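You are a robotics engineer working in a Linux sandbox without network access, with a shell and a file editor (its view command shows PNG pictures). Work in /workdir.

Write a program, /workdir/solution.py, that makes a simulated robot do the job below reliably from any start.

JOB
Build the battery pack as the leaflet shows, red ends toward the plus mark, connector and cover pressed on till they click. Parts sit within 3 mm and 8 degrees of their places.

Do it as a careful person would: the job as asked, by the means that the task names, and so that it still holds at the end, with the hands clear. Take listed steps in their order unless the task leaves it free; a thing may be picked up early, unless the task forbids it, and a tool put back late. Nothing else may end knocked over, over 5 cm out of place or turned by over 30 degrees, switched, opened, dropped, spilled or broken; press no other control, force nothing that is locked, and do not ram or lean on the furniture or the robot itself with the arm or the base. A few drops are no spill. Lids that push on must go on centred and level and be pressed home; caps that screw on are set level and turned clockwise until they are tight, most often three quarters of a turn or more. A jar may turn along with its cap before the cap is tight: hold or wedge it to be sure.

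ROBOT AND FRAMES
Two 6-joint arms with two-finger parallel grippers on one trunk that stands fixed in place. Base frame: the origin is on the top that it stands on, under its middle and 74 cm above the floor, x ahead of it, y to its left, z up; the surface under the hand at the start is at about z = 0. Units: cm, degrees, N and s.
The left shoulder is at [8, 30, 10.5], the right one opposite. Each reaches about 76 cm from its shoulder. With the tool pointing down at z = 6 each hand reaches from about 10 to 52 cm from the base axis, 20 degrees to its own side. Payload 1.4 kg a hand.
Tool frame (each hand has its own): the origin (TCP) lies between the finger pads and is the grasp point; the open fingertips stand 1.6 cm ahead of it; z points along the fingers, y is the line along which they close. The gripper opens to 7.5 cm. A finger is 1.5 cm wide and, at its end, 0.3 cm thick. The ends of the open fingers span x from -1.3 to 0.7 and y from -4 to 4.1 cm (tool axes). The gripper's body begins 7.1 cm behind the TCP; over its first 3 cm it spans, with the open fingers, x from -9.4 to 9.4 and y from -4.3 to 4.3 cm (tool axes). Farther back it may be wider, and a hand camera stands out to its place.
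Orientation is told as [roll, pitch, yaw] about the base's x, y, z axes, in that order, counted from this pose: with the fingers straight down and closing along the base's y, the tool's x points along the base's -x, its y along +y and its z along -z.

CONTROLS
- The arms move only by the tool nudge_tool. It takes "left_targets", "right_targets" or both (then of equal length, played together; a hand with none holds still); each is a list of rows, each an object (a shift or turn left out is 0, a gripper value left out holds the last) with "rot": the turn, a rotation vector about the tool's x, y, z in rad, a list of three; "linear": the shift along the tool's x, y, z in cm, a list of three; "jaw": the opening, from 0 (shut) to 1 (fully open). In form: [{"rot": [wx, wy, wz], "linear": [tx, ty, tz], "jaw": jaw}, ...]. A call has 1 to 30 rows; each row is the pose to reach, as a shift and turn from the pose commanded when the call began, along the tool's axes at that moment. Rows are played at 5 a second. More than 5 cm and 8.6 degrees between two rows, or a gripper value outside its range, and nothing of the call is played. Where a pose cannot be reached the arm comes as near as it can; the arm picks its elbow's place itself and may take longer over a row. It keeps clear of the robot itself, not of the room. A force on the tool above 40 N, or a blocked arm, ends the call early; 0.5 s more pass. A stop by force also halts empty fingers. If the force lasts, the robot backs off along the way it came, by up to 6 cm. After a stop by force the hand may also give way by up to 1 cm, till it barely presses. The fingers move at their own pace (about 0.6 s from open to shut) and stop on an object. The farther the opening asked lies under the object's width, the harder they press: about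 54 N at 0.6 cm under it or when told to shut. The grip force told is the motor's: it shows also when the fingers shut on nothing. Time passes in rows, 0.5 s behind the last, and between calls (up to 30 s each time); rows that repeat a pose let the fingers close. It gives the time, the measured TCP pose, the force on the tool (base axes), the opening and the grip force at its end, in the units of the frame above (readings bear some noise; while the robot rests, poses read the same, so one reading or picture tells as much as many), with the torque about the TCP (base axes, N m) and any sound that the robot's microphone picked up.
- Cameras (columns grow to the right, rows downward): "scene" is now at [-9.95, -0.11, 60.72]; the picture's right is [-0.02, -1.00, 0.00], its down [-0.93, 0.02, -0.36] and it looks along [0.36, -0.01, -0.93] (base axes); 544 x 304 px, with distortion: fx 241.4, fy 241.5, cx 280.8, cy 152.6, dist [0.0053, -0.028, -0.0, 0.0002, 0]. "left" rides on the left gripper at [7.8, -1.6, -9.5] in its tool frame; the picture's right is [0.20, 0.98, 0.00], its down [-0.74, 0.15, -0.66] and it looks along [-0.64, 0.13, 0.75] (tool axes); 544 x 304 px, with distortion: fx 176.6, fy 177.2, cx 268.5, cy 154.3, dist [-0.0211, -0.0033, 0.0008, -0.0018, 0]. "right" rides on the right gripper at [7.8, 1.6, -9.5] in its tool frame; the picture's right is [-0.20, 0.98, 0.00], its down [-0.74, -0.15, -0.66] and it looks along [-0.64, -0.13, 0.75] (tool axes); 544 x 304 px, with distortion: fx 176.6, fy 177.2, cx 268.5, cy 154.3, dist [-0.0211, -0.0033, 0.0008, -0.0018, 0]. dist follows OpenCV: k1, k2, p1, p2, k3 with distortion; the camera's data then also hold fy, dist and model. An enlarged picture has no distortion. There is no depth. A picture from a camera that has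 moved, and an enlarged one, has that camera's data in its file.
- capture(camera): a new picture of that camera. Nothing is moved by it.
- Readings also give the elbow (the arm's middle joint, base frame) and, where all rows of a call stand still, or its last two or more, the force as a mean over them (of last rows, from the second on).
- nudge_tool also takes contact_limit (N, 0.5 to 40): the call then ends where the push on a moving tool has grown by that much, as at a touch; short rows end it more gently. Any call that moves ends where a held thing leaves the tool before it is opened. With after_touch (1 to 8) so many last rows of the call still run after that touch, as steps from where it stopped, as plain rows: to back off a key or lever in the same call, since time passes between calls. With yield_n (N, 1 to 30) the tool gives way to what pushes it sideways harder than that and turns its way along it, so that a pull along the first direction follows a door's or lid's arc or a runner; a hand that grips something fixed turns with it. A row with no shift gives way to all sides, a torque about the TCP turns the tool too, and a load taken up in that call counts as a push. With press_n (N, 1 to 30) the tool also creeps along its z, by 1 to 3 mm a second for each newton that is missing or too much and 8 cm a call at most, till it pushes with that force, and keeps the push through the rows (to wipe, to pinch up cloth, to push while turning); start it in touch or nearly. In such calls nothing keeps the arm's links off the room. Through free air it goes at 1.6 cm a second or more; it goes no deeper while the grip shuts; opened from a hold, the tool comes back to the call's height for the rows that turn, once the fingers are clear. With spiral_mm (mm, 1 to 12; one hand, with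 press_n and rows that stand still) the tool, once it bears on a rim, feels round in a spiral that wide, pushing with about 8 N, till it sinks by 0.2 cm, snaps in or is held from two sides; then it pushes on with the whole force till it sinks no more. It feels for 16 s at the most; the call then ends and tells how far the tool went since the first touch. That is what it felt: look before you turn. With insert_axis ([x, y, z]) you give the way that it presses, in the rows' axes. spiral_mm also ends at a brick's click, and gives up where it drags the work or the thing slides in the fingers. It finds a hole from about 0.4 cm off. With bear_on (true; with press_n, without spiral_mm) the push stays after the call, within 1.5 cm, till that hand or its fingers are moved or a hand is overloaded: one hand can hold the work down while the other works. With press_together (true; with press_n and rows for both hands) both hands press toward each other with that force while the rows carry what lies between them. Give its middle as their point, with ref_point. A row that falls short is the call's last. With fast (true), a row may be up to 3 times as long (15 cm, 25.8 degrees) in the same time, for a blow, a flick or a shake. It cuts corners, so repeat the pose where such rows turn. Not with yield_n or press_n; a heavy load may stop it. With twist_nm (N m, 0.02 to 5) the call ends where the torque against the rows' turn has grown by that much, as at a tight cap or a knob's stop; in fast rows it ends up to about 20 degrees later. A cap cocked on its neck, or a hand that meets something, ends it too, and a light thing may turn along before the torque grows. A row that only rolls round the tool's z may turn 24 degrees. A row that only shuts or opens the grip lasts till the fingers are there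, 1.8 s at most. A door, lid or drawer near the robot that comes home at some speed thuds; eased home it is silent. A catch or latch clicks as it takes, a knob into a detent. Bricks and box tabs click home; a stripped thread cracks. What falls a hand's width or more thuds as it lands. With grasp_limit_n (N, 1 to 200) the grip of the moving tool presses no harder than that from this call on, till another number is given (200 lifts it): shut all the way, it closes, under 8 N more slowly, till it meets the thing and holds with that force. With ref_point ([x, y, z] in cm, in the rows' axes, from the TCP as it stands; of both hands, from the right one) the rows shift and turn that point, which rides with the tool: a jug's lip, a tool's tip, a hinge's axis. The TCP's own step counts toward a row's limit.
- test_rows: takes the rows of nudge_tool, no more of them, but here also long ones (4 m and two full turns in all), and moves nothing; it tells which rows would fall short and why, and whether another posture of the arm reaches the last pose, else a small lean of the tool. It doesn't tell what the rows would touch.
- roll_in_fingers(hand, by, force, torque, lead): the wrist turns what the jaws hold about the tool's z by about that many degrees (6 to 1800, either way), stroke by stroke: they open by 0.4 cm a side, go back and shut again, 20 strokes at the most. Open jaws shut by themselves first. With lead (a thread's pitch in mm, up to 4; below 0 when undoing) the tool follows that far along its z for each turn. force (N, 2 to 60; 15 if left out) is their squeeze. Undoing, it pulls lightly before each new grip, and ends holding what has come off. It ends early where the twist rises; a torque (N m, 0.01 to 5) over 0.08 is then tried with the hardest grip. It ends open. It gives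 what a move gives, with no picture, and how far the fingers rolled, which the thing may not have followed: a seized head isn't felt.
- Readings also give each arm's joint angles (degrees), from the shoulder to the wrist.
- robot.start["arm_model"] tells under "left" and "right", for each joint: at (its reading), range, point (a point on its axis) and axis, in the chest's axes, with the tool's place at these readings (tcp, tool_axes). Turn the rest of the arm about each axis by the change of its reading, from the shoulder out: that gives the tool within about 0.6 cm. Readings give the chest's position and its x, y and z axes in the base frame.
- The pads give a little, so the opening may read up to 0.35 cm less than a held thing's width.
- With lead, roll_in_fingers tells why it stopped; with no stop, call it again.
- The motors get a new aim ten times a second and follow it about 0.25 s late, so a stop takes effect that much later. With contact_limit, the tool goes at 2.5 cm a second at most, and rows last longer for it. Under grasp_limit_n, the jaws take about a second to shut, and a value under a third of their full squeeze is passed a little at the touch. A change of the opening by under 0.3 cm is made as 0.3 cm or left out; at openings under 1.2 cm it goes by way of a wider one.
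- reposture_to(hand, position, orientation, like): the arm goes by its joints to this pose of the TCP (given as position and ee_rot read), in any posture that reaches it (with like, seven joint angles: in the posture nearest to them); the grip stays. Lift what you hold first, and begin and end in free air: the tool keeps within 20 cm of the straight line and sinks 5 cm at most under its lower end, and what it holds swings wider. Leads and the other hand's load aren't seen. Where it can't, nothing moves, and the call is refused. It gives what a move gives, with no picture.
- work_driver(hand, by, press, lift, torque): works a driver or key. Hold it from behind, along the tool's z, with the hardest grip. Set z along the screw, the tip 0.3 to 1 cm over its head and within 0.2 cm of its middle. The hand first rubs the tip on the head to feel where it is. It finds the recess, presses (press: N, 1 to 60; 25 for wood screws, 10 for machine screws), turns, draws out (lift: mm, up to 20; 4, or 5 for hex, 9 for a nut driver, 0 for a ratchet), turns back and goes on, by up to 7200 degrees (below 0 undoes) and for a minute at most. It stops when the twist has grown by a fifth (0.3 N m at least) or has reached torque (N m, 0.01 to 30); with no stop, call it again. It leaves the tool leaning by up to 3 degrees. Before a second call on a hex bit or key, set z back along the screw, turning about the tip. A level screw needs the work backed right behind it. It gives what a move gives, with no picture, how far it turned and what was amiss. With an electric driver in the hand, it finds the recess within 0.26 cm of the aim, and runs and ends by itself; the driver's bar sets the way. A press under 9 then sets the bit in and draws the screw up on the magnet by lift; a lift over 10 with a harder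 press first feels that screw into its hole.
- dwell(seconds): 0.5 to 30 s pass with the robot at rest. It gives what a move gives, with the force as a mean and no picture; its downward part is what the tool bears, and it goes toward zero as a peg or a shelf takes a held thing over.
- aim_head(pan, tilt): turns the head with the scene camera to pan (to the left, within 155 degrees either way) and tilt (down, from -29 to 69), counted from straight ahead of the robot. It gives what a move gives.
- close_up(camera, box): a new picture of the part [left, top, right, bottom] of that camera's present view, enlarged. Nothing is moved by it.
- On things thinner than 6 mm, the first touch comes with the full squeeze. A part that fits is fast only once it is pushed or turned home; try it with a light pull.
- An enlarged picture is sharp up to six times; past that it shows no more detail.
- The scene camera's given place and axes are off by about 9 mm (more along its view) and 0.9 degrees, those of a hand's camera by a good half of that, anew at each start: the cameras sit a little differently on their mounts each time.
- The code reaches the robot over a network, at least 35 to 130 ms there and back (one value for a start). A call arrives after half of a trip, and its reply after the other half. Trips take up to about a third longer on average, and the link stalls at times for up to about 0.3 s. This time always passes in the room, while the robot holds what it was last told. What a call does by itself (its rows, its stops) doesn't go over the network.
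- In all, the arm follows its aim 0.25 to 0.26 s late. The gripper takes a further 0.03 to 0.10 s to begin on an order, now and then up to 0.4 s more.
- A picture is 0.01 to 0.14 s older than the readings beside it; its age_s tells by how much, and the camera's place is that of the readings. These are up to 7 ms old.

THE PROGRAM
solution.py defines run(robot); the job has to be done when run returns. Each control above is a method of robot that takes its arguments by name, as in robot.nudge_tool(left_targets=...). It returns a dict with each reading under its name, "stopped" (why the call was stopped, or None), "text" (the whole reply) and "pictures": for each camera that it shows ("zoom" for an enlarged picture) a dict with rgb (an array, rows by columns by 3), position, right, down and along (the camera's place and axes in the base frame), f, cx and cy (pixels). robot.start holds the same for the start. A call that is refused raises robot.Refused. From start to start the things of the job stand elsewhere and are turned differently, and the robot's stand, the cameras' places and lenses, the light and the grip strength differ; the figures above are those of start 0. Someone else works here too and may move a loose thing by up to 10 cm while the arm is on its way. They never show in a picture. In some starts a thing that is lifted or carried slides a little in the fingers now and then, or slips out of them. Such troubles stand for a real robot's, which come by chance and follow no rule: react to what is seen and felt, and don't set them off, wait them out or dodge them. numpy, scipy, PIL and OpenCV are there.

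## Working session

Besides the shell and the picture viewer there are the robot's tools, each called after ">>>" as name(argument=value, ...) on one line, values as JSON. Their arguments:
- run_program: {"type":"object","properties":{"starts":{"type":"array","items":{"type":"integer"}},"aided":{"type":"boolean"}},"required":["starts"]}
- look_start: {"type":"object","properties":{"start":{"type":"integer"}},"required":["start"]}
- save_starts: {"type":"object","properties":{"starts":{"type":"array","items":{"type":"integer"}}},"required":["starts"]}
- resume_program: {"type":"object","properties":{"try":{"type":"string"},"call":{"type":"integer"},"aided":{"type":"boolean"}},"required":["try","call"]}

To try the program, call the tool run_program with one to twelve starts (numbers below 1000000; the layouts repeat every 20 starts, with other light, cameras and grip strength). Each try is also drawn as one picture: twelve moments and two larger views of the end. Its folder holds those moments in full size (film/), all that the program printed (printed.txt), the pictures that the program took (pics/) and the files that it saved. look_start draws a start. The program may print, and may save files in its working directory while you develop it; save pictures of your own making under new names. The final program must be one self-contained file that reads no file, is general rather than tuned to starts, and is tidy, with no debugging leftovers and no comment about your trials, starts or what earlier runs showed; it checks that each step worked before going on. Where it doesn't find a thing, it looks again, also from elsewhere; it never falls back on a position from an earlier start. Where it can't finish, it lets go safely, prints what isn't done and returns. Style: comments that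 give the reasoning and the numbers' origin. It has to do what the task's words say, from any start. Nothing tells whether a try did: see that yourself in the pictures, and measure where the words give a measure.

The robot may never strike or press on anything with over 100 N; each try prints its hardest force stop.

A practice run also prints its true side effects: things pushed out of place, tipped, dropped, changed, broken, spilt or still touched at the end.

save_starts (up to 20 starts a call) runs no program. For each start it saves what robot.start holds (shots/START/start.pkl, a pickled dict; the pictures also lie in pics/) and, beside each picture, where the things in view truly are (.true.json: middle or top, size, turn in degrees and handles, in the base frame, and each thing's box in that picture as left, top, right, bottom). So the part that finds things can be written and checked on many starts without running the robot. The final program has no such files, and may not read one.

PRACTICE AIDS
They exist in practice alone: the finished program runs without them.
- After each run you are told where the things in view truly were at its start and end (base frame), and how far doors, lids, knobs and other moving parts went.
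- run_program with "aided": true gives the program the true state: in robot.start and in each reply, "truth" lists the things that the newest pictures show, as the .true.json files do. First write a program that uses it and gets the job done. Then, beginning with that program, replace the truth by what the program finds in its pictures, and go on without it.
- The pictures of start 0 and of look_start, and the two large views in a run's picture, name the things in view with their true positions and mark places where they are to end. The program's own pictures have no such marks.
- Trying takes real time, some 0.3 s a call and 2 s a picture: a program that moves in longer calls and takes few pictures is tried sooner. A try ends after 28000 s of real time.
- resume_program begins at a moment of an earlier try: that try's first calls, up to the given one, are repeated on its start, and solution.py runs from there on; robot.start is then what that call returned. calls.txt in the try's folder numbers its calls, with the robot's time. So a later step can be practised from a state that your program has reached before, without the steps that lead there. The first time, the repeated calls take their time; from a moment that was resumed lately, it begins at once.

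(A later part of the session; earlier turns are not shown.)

```bash
cd /workdir && wc -l dev/src/*.py dev/hooks.py && cat dev/src/00_head.py dev/src/10_shapes.py
```

```text
   76 dev/src/00_head.py
  249 dev/src/10_shapes.py
  239 dev/src/20_vision.py
  166 dev/src/25_search.py
  279 dev/src/30_arm.py
  439 dev/src/40_job.py
   75 dev/hooks.py
 1523 total
"""Builds the battery pack: board, four contact plates, six cells, connector, cover.

The seats leave about half a millimetre of play and the arms are read some millimetres
wrong, so nothing is placed by the readings alone. Shape models of the jig and the parts
are fitted to the edges in enlarged pictures; the hand camera then tells where the held
part stands over its seat, and the arm is corrected until both agree.

All poses are 4 x 4 matrices in the jig's frame: origin on the table under the middle of
the case, z up, y along the case toward the minus mark. Units: cm, degrees, N.
"""
import functools
import itertools
import re

import cv2
import numpy as np
from scipy.optimize import linear_sum_assignment
from scipy.spatial import ConvexHull
from scipy.spatial.transform import Rotation

X, Y, Z = np.eye(3)
HERE = np.eye(4)
inv = np.linalg.inv
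norm = np.linalg.norm


# ---------------------------------------------------------------------------- geometry

def frame(at=(0, 0, 0), axes=np.eye(3)):
    """The pose (or stack of poses) with this origin and these axes as columns."""
    pose = np.tile(np.eye(4), np.broadcast_shapes(np.shape(at)[:-1], np.shape(axes)[:-2]) + (1, 1))
    pose[..., :3, :3], pose[..., :3, 3] = axes, at
    return pose


def turn(vector):
    """The pose that turns by this rotation vector."""
    return frame(axes=Rotation.from_rotvec(np.radians(vector)).as_matrix())


def carry(pose, points):
    """Points of a pose's frame, told in the frame around it."""
    if pose.ndim == 3:
        return points @ pose[:, :3, :3].transpose(0, 2, 1) + pose[:, None, :3, 3]
    return points @ pose[:3, :3].T + pose[:3, 3]


def shifted(pose, by):
    """The pose moved by a vector of the frame around it."""
    return frame(by) @ pose


def displaced(step, pivot):
    """The motion that shifts by step[:3] and turns by step[3:], in and about a pivot pose."""
    return pivot @ frame(step[:3]) @ turn(step[3:]) @ inv(pivot)


def between(a, b):
    """Shift and turn, in the outer frame's axes, that bring pose a to pose b."""
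    turning = Rotation.from_matrix((b @ inv(a))[..., :3, :3]).as_rotvec(degrees=True)
    return np.concatenate([b[..., :3, 3] - a[..., :3, 3], turning], -1)


def moved(pose, step):
    """The pose shifted and turned (about its own origin) in the outer frame's axes."""
    step = np.asarray(step, float)
    return frame(pose[..., :3, 3] + step[..., :3], (turn(step[..., 3:]) @ pose)[..., :3, :3])


def unit(v):
    return v / np.maximum(norm(v, axis=-1, keepdims=True), 1e-9)


def angle(a, b):
    return np.degrees(np.arccos(np.clip(unit(a) @ unit(b), -1, 1)))


# ------------------------------------------------------------------------------ shapes

# Colours of upward faces as the cameras show them, with the table counted as 1, 1, 1.
TABLE, WHITE, STEEL = (1, 1, 1), (1.15, 1.2, 1.3), (1, 1, 1.05)
BLACK, DARK, PINK = (.33, .34, .38), (.2, .2, .22), (1.08, .84, 1.01)
JIG_BLUE, BLUE, RED = (.2, .6, 1), (.35, .5, 1.04), (1.02, .32, .31)
TEAL, GREEN, YELLOW, OCHRE = (.32, .85, .85), (.33, .58, .44), (1.15, .88, .25), (.6, .45, .13)


class Solid:
    """A convex piece of one colour, its edges rounded by radius.

    A print lies flat on another piece and hides nothing; a plain piece shows its outline only.
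    """

    def __init__(self, corners, colour, radius=0., is_print=False, plain=False):
        corners = np.array(corners, float)
        self.corners, self.colour = corners, np.array(colour, float)
        self.radius, self.is_print, self.plain = radius, is_print, plain or is_print
        hull = ConvexHull(corners)
        _, first, face = np.unique(np.round(hull.equations, 4) + 0., axis=0,
                                   return_index=True, return_inverse=True)
        self.planes, face = hull.equations[first], face.ravel()
        self.triangles, self.normals = corners[hull.simplices], hull.equations[:, :3]
        self.edges = []         # both ends and the normals of both faces
        for i, (triangle, neighbours) in enumerate(zip(hull.simplices, hull.neighbors)):
            for k, j in enumerate(neighbours):
                if face[i] < face[j]:
                    self.edges.append([*corners[np.delete(triangle, k)],
                                       self.planes[face[i], :3], self.planes[face[j], :3]])


def box(x, y, z, colour, **options):
    return Solid(list(itertools.product(x, y, z)), colour, **options)


def centred(size, colour, **options):
    return box(*[(-s / 2, s / 2) for s in size], colour, **options)


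def prism(axis, span, middle, radius, colour, sides=24, **options):
    """A cylinder along one axis; middle holds its other two coordinates."""
    ring = [(middle[0] + radius * np.cos(a), middle[1] + radius * np.sin(a))
            for a in np.linspace(0, 2 * np.pi, sides, endpoint=False)]
    return Solid([np.insert(p, axis, s) for p in ring for s in span], colour, **options)


def rod(a, b, radius):
    """A rough cylinder between two points."""
    along = unit(np.subtract(b, a))
    across = unit(np.cross(along, (.6, .7, .4)))
    ring = radius * Rotation.from_rotvec(np.arange(8)[:, None] * np.pi / 4 * along).apply(across)
    return Solid(np.vstack([a + ring, b + ring]), BLACK)


class Shape:
    """A rigid thing made of solids."""

    def __init__(self, solids):
        self.solids, self.bulk = solids, [s for s in solids if not s.is_print]
        corners = np.vstack([s.corners for s in self.bulk])
        self.low, self.high = corners.min(0), corners.max(0)
        self.size = self.high - self.low
        self.box = np.array(list(itertools.product(*zip(self.low, self.high))))
        most = max(len(s.planes) for s in self.bulk)
        self.planes = np.array([np.resize(s.planes, (most, 4)) for s in self.bulk], np.float32)
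        self.colours = np.array([s.colour for s in self.bulk])
        ordered = self.bulk + [s for s in solids if s.is_print]
        self.edges = np.array([e for s in ordered for e in s.edges])
        self.owner = np.array([i for i, s in enumerate(ordered) for _ in s.edges])
        self.edge_colour = np.array([s.colour for s in ordered])[self.owner]
        self.edge_radius = np.array([s.radius for s in ordered])[self.owner]
        self.edge_plain = np.array([s.plain for s in ordered])[self.owner]

    def skin(self):
        """Points spread evenly over the outside: places, normals, colours, area of each."""
        triangles = np.vstack([s.triangles for s in self.solids])
        normals = np.vstack([s.normals for s in self.solids])
        colours = np.array([s.colour for s in self.solids for _ in s.triangles])
        sides = triangles[:, 1:] - triangles[:, :1]
        areas = np.cumsum(norm(np.cross(sides[:, 0], sides[:, 1]), axis=1)) / 2
        count = 900
        face = np.searchsorted(areas, (np.arange(count) + .5) / count * areas[-1])
        share = np.arange(count)[:, None] * (.7549, .5698) % 1         # an even sequence
        share = np.where(share.sum(1, keepdims=True) > 1, 1 - share, share)
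        points = triangles[face, 0] + np.einsum("nk,nki->ni", share, sides[face])
        lifted = np.c_[points + .002 * normals[face], np.ones(count)]
        bare = np.all([(lifted @ s.planes.T).max(1) > 0 for s in self.solids], 0)
        return points[bare], normals[face][bare], colours[face][bare], areas[-1] / count

    def clearance(self, pose, points, far=3.):
        """How far points lie outside the shape; from `far` on, outside its box."""
        local = carry(inv(pose), points)
        room = np.maximum(self.low - local, local - self.high).max(-1)
        near = room < far
        inside = local[near].astype(np.float32)
        room[near] = np.min([(inside @ s[:, :3].T + s[:, 3]).max(1) for s in self.planes], 0)
        return room

    def cast(self, pose, eye, rays, skip=None):
        """Distance, colour and normal where rays meet the shape; skip names a solid for each ray."""
        depth, (colour, normal) = np.full(len(rays), np.inf), np.zeros((2, len(rays), 3))
        eye, rays = carry(inv(pose), eye), rays @ pose[:3, :3] + 1e-9
        ends = (np.array([self.low, self.high])[:, None] - eye) / rays
        near = np.flatnonzero(np.maximum(ends.min(0).max(1), 0) <= ends.max(0).min(1))
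        if not len(near):
            return depth, colour, normal
        solids, faces, _ = self.planes.shape
        flat = self.planes.transpose(1, 0, 2).reshape(-1, 4)
        slope = (flat[:, :3] @ rays[near].T.astype(np.float32)).reshape(faces, solids, -1)
        slope[slope == 0] = 1e-9
        meet = -(flat @ np.append(eye, 1).astype(np.float32)).reshape(faces, solids, 1) / slope
        entries = np.where(slope < 0, meet, -np.inf)
        enter, leave = entries.max(0), np.where(slope > 0, meet, np.inf).min(0)
        enter[(enter > leave) | (enter < 0)] = np.inf
        index = np.arange(len(near))
        if skip is not None:
            own = skip[near] < solids
            enter[skip[near][own], index[own]] = np.inf
        solid = enter.argmin(0)
        normal[near] = self.planes[solid, entries[:, solid, index].argmax(0), :3] @ pose[:3, :3].T
        depth[near], colour[near] = enter[solid, index], self.colours[solid]
        return depth, colour, normal


def lit(colour, normal, rays=None, ground=None):
    """The light comes from above: upright faces show about half as bright. Seen at a
    grazing angle a face mirrors the shaded ground behind it (Schlick's rule)."""
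    colour = colour * (.5 + .5 * np.clip(normal[:, 2:], -.3, 1))
    if ground is None:
        return colour
    mirrored = (1 - np.abs(np.sum(normal * rays, 1, keepdims=True))) ** 5
    return colour + mirrored * (.8 * ground - colour)


# The jig and the case, measured from enlarged pictures taken all round them.
JIG_TOP, FLOOR, RIM = 1.02, 1.2, 2.1
RIB_X, CHANNEL_PITCH, PLATE_PITCH = -.372, 2.2, 7.1
BOARD_X, SOCKET_Y, SOCKET_RIM = 2.4, -12.35, 1.7


def rib(x, y, top=RIM, lead=(1, 1, 1, 1)):
    """A wall of the case, with a lead-in of 0.09 x 0.14 on its -x, +x, -y, +y sides."""
    x, y, cut = sorted(x), sorted(y), .09 * np.array(lead)
    crest = (x[0] + cut[0], x[1] - cut[1]), (y[0] + cut[2], y[1] - cut[3]), (top,)
    return Solid([*itertools.product(x, y, (FLOOR, top - .14)), *itertools.product(*crest)], BLACK)


def jig_shape():
    ink = (JIG_TOP, JIG_TOP + .003)
    solids = [box((-5.08, 4.35), (-14.49, 14.49), (0, JIG_TOP), JIG_BLUE, radius=.25, plain=True),
              box((-4.77, -3.37), (-11.453, -9.853), ink, RED, is_print=True),
              box((-3.946, -3.546), (10.257, 11.091), ink, WHITE, is_print=True),
              box((-2.95, 2.95), (-13.25, 11.2), (JIG_TOP, FLOOR), BLACK),
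              box((1.975, 2.105), (-10.9, 10.9), (FLOOR, 1.88), BLACK)]
    solids += [prism(2, ink, (x, y), .304, STEEL, sides=16, is_print=True)
               for x in (-4.518, 3.785) for y in (-13.92, 13.92)]
    for x in RIB_X + CHANNEL_PITCH * np.arange(-1, 2):
        for y in PLATE_PITCH * np.arange(-1, 2):
            solids.append(rib((x - .154, x + .154), (y - 3.312, y + 3.312)))
    for s in (-1, 1):
        inward = (s > 0, s < 0)
        solids += [rib((2.7 * s, 2.95 * s), (-11.2, 11.2), lead=inward + (0, 0)),
                   rib((-2.7, 2.7), (10.9 * s, 11.2 * s), lead=(0, 0) + inward),
                   rib((2.105, 2.7), (6.06 * s, 6.675 * s), lead=(0, 0) + inward)]
        for t in (-1, 1):
            solids += [rib((1.2 * s, 1.8 * s), SOCKET_Y + t * np.array([.636, .848]),
                           SOCKET_RIM, (0, 0, t > 0, t < 0)),
                       rib((1.835 * s, 2.047 * s), SOCKET_Y + t * np.array([.3, .6]),
                           SOCKET_RIM, inward + (0, 0))]
    return Shape(solids)


# Every part has its origin in its middle, x along its length and z up as it is built in;
# the fingers close along its y. The red end of a cell and of the cover is at +x.

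def board_shape():
    chips = [box((x - w / 2, x + w / 2), (-.225, .225), (-h / 2, h / 2), DARK, radius=.02)
             for x, w, h in ((0, 1.2, 1), (2.4, .7, .6), (-2.4, .7, .6), (4.5, .9, .5), (-4.5, .9, .5))]
    return Shape([centred((12, .2, 1.8), GREEN, radius=.03), *chips])


def plate_shape(colour):
    return Shape([centred((4.5, .34, 1.8), colour, radius=.04),
                  centred((3.4, .39, .7), STEEL, plain=True)])


def cell_shape():
    return Shape([prism(0, (-3.2, 2.1), (0, 0), .91, TEAL),
                  prism(0, (2.1, 3.145), (0, 0), .91, RED),
                  prism(0, (3.145, 3.25), (0, 0), .38, STEEL, plain=True),
                  prism(0, (-3.22, -3.2), (0, 0), .65, STEEL, plain=True)])


def connector_shape():
    slots = [box((x - .046, x + .046), (-.44, .44), (.8, .805), OCHRE, is_print=True)
             for x in .45 * np.arange(-3, 4)]
    return Shape([centred((3.6, 1.2, 1.6), YELLOW, radius=.1, plain=True), *slots])


def cover_shape():
    return Shape([centred((22.4, 5.89, 1.2), BLACK, radius=.04, plain=True),
                  box((-8, 4.03), (-2.005, 2.005), (.6, .605), WHITE, is_print=True),
                  box((8.02, 10.03), (-2.51, 2.51), (.6, .605), RED, is_print=True)])


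JIG = jig_shape()
TABLE_TOP = Shape([box((-200, 200), (-200, 200), (-1, 0), TABLE)]), HERE


# The hand in its tool frame, measured from its own camera's pictures at several openings.
TIP, TIP_X = 1.6, (-.85, .25)


def finger_section(side, gap, height, inner, outer):
    """Corners of a finger at a height over its tip; the far edge leans back by 41 degrees."""
    return [(x, side * (gap / 2 + y + .03 * height), TIP - height)
            for x in (TIP_X[0] - .87 * height, TIP_X[1] + .01 * height) for y in (inner, outer)]


@functools.lru_cache(64)
def fingers_shape(gap):
    solids = []
    for side in (-1, 1):
        for start, end, radius in (((.08, 0, .15), (6.6, 0, .15), 0),               # pad
                                   ((0, .1, .31), (6.6, .1, 1.23), .07),            # blade
                                   ((2.76, .12, .7), (6.6, .12, 2.15), .07)):       # root
            solids.append(Solid(finger_section(side, gap, *start) + finger_section(side, gap, *end),
                                BLACK, radius=radius, plain=True))
    return Shape(solids)


def hand_points(gap):
    """Points on the fingers' outside, and on the gripper's body, camera and wrist."""
    fingers = [np.linspace(*finger_section(side, gap, height, 0, thick)[1::2], 5)
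               for side in (-1, 1) for height, thick in ((0, .31), (.6, .41), (1.2, .52), (2, .65),
                                                         (2.76, .78), (4.5, 1.4), (6.6, 2.15))]
    ring = turn(np.arange(0, 360, 30)[:, None] * Z)[:, :3, 0]
    body = [ring * radius + (-4.4, 0, z) for radius, z in ((5, -7.1), (5.5, -12), (7, -17), (5, -24))]
    body.append(list(itertools.product((-9.4, .6, 6.5, 9.4), (-3.5, 0, 3.5), (-7.6, -11))))
    return np.vstack(fingers), np.vstack(body)


# The head's mast and the arms' feet, in the base frame.
ROBOT = Shape([prism(2, (0, 1.5), (0, 0), 5.7, BLACK, 12), rod((0, 0, 0), (-4, 0, 30), 3.6),
               *[rod((6, y, 0), (6, y, 14), 5.5) for y in (-30, 30)],
               *[box((2.3, 9.7), (y - 10.2, y + 10.2), (0, .8), BLACK) for y in (-30, 30)]])
```

```bash
cd /workdir && cat dev/src/20_vision.py
```

```text
# ------------------------------------------------------------------- fitting to pictures

def camera_pose(picture):
    """The pose of a camera in the base frame, as the robot reads it."""
    axes = np.array([picture[k] for k in ("right", "down", "along")]).T
    return frame(picture["position"], Rotation.from_matrix(axes).as_matrix())


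def chroma(colour):
    """Red-green and yellow-blue content, whatever the brightness."""
    r, g, b = np.moveaxis(colour, -1, 0)
    return np.stack([r - g, (r + g) / 2 - b], -1) / ((r + g + b)[..., None] / 3 + .08)


def contrast(step):
    """A colour step with its brightness counted down: shadows change that the most."""
    return step - .5 * step.mean(-1, keepdims=True)


def table_colour(picture):
    """The table fills most of any wide picture, so the commonest bright colour is its own."""
    pixels = picture["rgb"][::3, ::3].reshape(-1, 3).astype(float)
    pixels = pixels[pixels.sum(1) > np.percentile(pixels.sum(1), 40)]
    colour, tints = np.median(pixels, 0), chroma(pixels / 255)
    for width in (.15, .08, .04, .04):
        colour = np.median(pixels[norm(tints - chroma(colour / 255), axis=1) < width], 0)
    return colour


def lens(picture):
    return np.array([[picture["f"], 0, picture["cx"]], [0, picture["f"], picture["cy"]], [0, 0, 1]])


def stitched(tiles):
    """Enlarged pictures joined into one. Each has its own exposure, so each is made as
    bright as those before it where they overlap."""
    f = max(tile["f"] for tile in tiles)
    corners = np.array([inv(lens(tile)) @ (u, v, 1) for tile in tiles
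                        for u, v in ((0, 0), np.subtract(tile["rgb"].shape[1::-1], 1))])[:, :2] * f
    cx, cy = -corners.min(0)
    size = tuple(np.ptp(corners, axis=0).astype(int) + 1)
    joined = {"f": f, "cx": cx, "cy": cy, "rgb": np.zeros((*size[::-1], 3), np.float32)}
    for tile in tiles:
        warp, rgb = (lens(joined) @ inv(lens(tile)))[:2], tile["rgb"].astype(np.float32)
        inside = cv2.warpAffine(np.ones(rgb.shape[:2]), warp, size, flags=cv2.INTER_NEAREST) > 0
        new = cv2.warpAffine(rgb, warp, size, flags=cv2.INTER_CUBIC, borderMode=cv2.BORDER_REPLICATE)[inside]
        old = joined["rgb"][inside]
        fair = (np.maximum(new, old).max(1) < 250) & (np.minimum(new, old).max(1) > 10)
        joined["rgb"][inside] = new * (old[fair].sum() + 1) / (new[fair].sum() + 1)
    return joined


class View:
    """One picture without distortion, its colours divided by the table's."""

    def __init__(self, picture, white, pose):
        self.f, self.centre = picture["f"], np.array([picture["cx"], picture["cy"]])
        self.image = (picture["rgb"] / white).astype(np.float32)
        self.size = np.array(self.image.shape[1::-1])
        self.pose = pose

    @property
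    def eye(self):
        return self.pose[:3, 3]

    def rays(self, pixels):
        local = np.concatenate([(pixels - self.centre) / self.f, np.ones_like(pixels[..., :1])], -1)
        return unit(local) @ self.pose[:3, :3].T

    def project(self, points):
        local = carry(inv(self.pose), points)
        return self.f * local[..., :2] / np.maximum(local[..., 2:], 1e-3) + self.centre

    def shows(self, pixels, margin=2):
        return ((pixels > margin) & (pixels < self.size - 1 - margin)).all(-1)

    def sample(self, pixels, blur=.7):
        image = cv2.GaussianBlur(self.image, (0, 0), blur)
        pixels = pixels.astype(np.float32)
        return cv2.remap(image, pixels[..., 0], pixels[..., 1], cv2.INTER_LINEAR,
                         borderMode=cv2.BORDER_REPLICATE)


def cast_all(things, eye, rays):
    """Distance and colour at which rays first meet any of the (shape, pose) pairs."""
    depth, colour = np.full(len(rays), np.inf), np.ones((len(rays), 3))
    for shape, pose in things:
        d, c, normal = shape.cast(pose, eye, rays)
        colour[d < depth] = lit(c, normal)[d < depth]
        depth = np.minimum(depth, d)
    return depth, colour


def outline(shape, pose, view, others, spacing):
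    """Points on the edges that the view should show.

    Gives the points, the edge's normal in the picture, the colours expected before and
    behind the edge along that normal, and whether it is a crease between two seen faces.
    """
    eye = view.eye
    ends, normals = carry(pose, shape.edges[:, :2]), shape.edges[:, 2:] @ pose[:3, :3].T
    facing = np.einsum("eki,ei->ek", normals, unit(eye - ends.mean(1)))
    order = np.argsort(-facing, axis=1)
    normals = np.take_along_axis(normals, order[..., None], 1)
    crease = facing.min(1) > 0
    smooth = shape.edge_plain | (np.sum(normals[:, 0] * normals[:, 1], 1) > .9)
    wanted = (facing.max(1) > 0) & ~(crease & smooth)
    along = ends[:, 1] - ends[:, 0]
    sight = ends.mean(1) - eye
    pixels = view.f * norm(np.cross(along, unit(sight)), axis=1) / norm(sight, axis=1)
    count = np.where(wanted & (pixels > 1.5), np.clip(np.round(pixels / spacing), 1, 200), 0)
    count = count.astype(int)
    e = np.repeat(np.arange(len(count)), count)
    share = (np.arange(len(e)) - np.repeat(np.cumsum(count) - count, count) + .5) / count[e]
    points = ends[e, 0] + along[e] * share[:, None]
    seen = view.shows(view.project(points))
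    e, points = e[seen], points[seen]
    front, back, along, crease = normals[e, 0], normals[e, 1], unit(along[e]), crease[e]
    # 'out' leads across the line of sight, away from the face that is turned to the camera.
    out = unit(np.cross(points - eye, along))
    out *= np.sign(np.sum(out * (back - front * np.sum(front * back, 1)[:, None]), 1))[:, None]
    bulge = np.where(crease[:, None], unit(front + back), out)
    points = points + shape.edge_radius[e, None] * (bulge - front - back)
    distance = norm(points - eye, axis=1)
    rays = unit(points + out * (distance / view.f * .7)[:, None] - eye)
    depth, behind = cast_all(others, eye, rays)
    own_depth, *own = shape.cast(pose, eye, rays, skip=shape.owner[e])
    behind = np.where((own_depth < depth)[:, None], lit(*own, rays, behind), behind)
    before = lit(shape.edge_colour[e], front, rays, behind)
    behind[crease] = lit(shape.edge_colour[e], back, rays, behind)[crease]
    seen = np.minimum(depth, own_depth) > distance * (1 - 3 / view.f) - .02
    seen &= norm(behind - before, axis=1) > .12 * norm(behind + before, axis=1) / 2
    tangent = unit(view.project(points + .01 * along) - view.project(points))
    normal = tangent[:, ::-1] * (1, -1)
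    side = np.sum(normal * (view.project(points + .01 * out) - view.project(points)), 1)
    return [a[seen] for a in (points, normal * np.sign(side)[:, None], before, behind, crease)]


def edge_candidates(view, pixels, normal, before, behind, reach):
    """Places along each normal (in pixels) where the picture has the expected colour step,
    each with a score from 0 to 1."""
    step = max(1., reach / 14)
    offsets = step * np.arange(-np.ceil(reach / step) - 3, np.ceil(reach / step) + 3.5)
    line = pixels[:, None] + normal[:, None] * offsets[:, None]
    aside = normal[:, None, ::-1] * (1.5, -1.5)
    strips = view.sample(np.vstack([line - aside, line, line + aside]), .7 * step)
    profile = strips.reshape(3, *line.shape[:2], 3).mean(0)
    rise = contrast(profile[:, 2:] - profile[:, :-2])
    strength = norm(rise, axis=2)
    low, mid, high = strength[:, 1:-3], strength[:, 2:-2], strength[:, 3:-1]
    place = offsets[3:-3] + step * .5 * (low - high) / np.minimum(low - 2 * mid + high, -1e-6)
    agree = np.einsum("nki,ni->nk", unit(rise[:, 2:-2]), unit(contrast(behind - before)))
    # Under 0.012 a step is grain; from 0.05 on (a tenth of the case's grey) it is sure.
    score = ((mid >= low) & (mid > high)) * np.clip((mid - .012) / .04, 0, 1)
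    score *= np.clip(agree, 0, 1) ** 3 * view.shows(line[:, 3:-3], 1)
    for side, colour in ((profile[:, 1:-5], before), (profile[:, 5:-1], behind)):
        expected = chroma(colour)[:, None]
        score *= np.exp(-.5 * (norm(chroma(side) - expected, axis=2)
                               / (.25 + .3 * norm(expected, axis=2))) ** 2)
    best = np.argsort(-score, axis=1)[:, :6]
    return np.take_along_axis(place, best, 1), np.take_along_axis(score, best, 1)


class Fit:
    """The pose of a shape in some views, found from a guess that may be off by `spread`.

    spread holds three shifts and three turns, in and about the pivot pose. `quality` is the
    share of the expected edges that were found and `error` the spread that remains.
    Blur and glare swell an outline, which would make a thin part seem much nearer; so that
    swelling is a seventh unknown.
    """

    def __init__(self, shape, guess, views, others, spread, pivot=None, reaches=(10, 4, 2.5)):
        self.pivot = frame(guess[:3, 3]) if pivot is None else pivot
        self.spread = np.append(spread, .02)
        self.step, self.pose = np.zeros(7), guess
        self.quality, self.count, self.error = 0., 0, self.spread
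        for stage, reach in enumerate(reaches):
            found = [self.measure(shape, view, others, reach) for view in views]
            found = [f for f in found if f]
            if not found:
                self.quality = 0.
                return
            lever, place, score = (np.vstack(column) for column in zip(*found))
            self.solve(lever, place, score, reach, search=stage == 0 and reach > 5)
            self.pose = displaced(self.step[:6], self.pivot) @ guess

    def measure(self, shape, view, others, reach):
        """For each edge point: its pixels per unit of step, and its candidates."""
        points, normal, before, behind, crease = outline(shape, self.pose, view, others, 4 + reach / 5)
        if len(points) < 4:
            return None
        pixels = view.project(points)
        pivot = self.pivot @ frame(self.step[:3])
        lever = [np.sum((view.project(carry(displaced(1e-3 * axis, pivot), points)) - pixels)
                        * normal, 1) * 1e3 for axis in np.eye(6)]
        lever.append(~crease * view.f / norm(points - view.eye, axis=1))
        pixels = pixels + normal * (lever[6] * self.step[6])[:, None]
        return np.array(lever).T, *edge_candidates(view, pixels, normal, before, behind, reach)

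    def solve(self, lever, place, score, reach, search):
        """Pulls the edges to their candidates, ever more narrowly."""
        prior = np.diag(1 / self.spread ** 2)
        # Neighbouring points share their errors, so many of them count for little more.
        worth = min(1., 150 / len(lever))

        def pull(step, width):
            miss = place - (lever @ step)[:, None]
            weight = score * np.exp(-.5 * (miss / width) ** 2)
            return miss, weight, weight.sum(1)

        def merit(step, width):
            total = self.step + step
            return worth * np.log(.1 + pull(step, width)[2]).sum() - .5 * total @ prior @ total

        def settle(step, widths):
            for width in widths:
                miss, weight, total = pull(step, width)
                trust = worth * total / (total + .1) / max(width / 2, .4) ** 2
                stiffness = lever.T @ (lever * trust[:, None]) + prior
                aim = (weight * miss).sum(1) / (total + 1e-9)
                step = step + np.linalg.solve(
                    stiffness, lever.T @ (trust * aim) - prior @ (self.step + step))
            return step, stiffness

        last = max(.7, reach / 8)
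        starts = [(np.zeros(7), reach / 2)]
        if search:      # a likely wrong neighbour is ruled out by trying many starting poses
            trials = np.random.default_rng(0).normal(size=(400, 7)) * self.spread
            ranked = sorted(trials, key=lambda trial: -merit(trial, reach / 5))
            starts += [(trial, reach / 4) for trial in ranked[:8]]
        results = [settle(step, np.geomspace(width, last, 10)) for step, width in starts]
        step, stiffness = max(results, key=lambda result: merit(result[0], last))
        self.step = self.step + step
        self.count = len(lever)
        self.quality = np.mean(pull(step, max(last, 1.))[2] > .15)
        self.error = np.sqrt(np.diag(inv(stiffness)))
```

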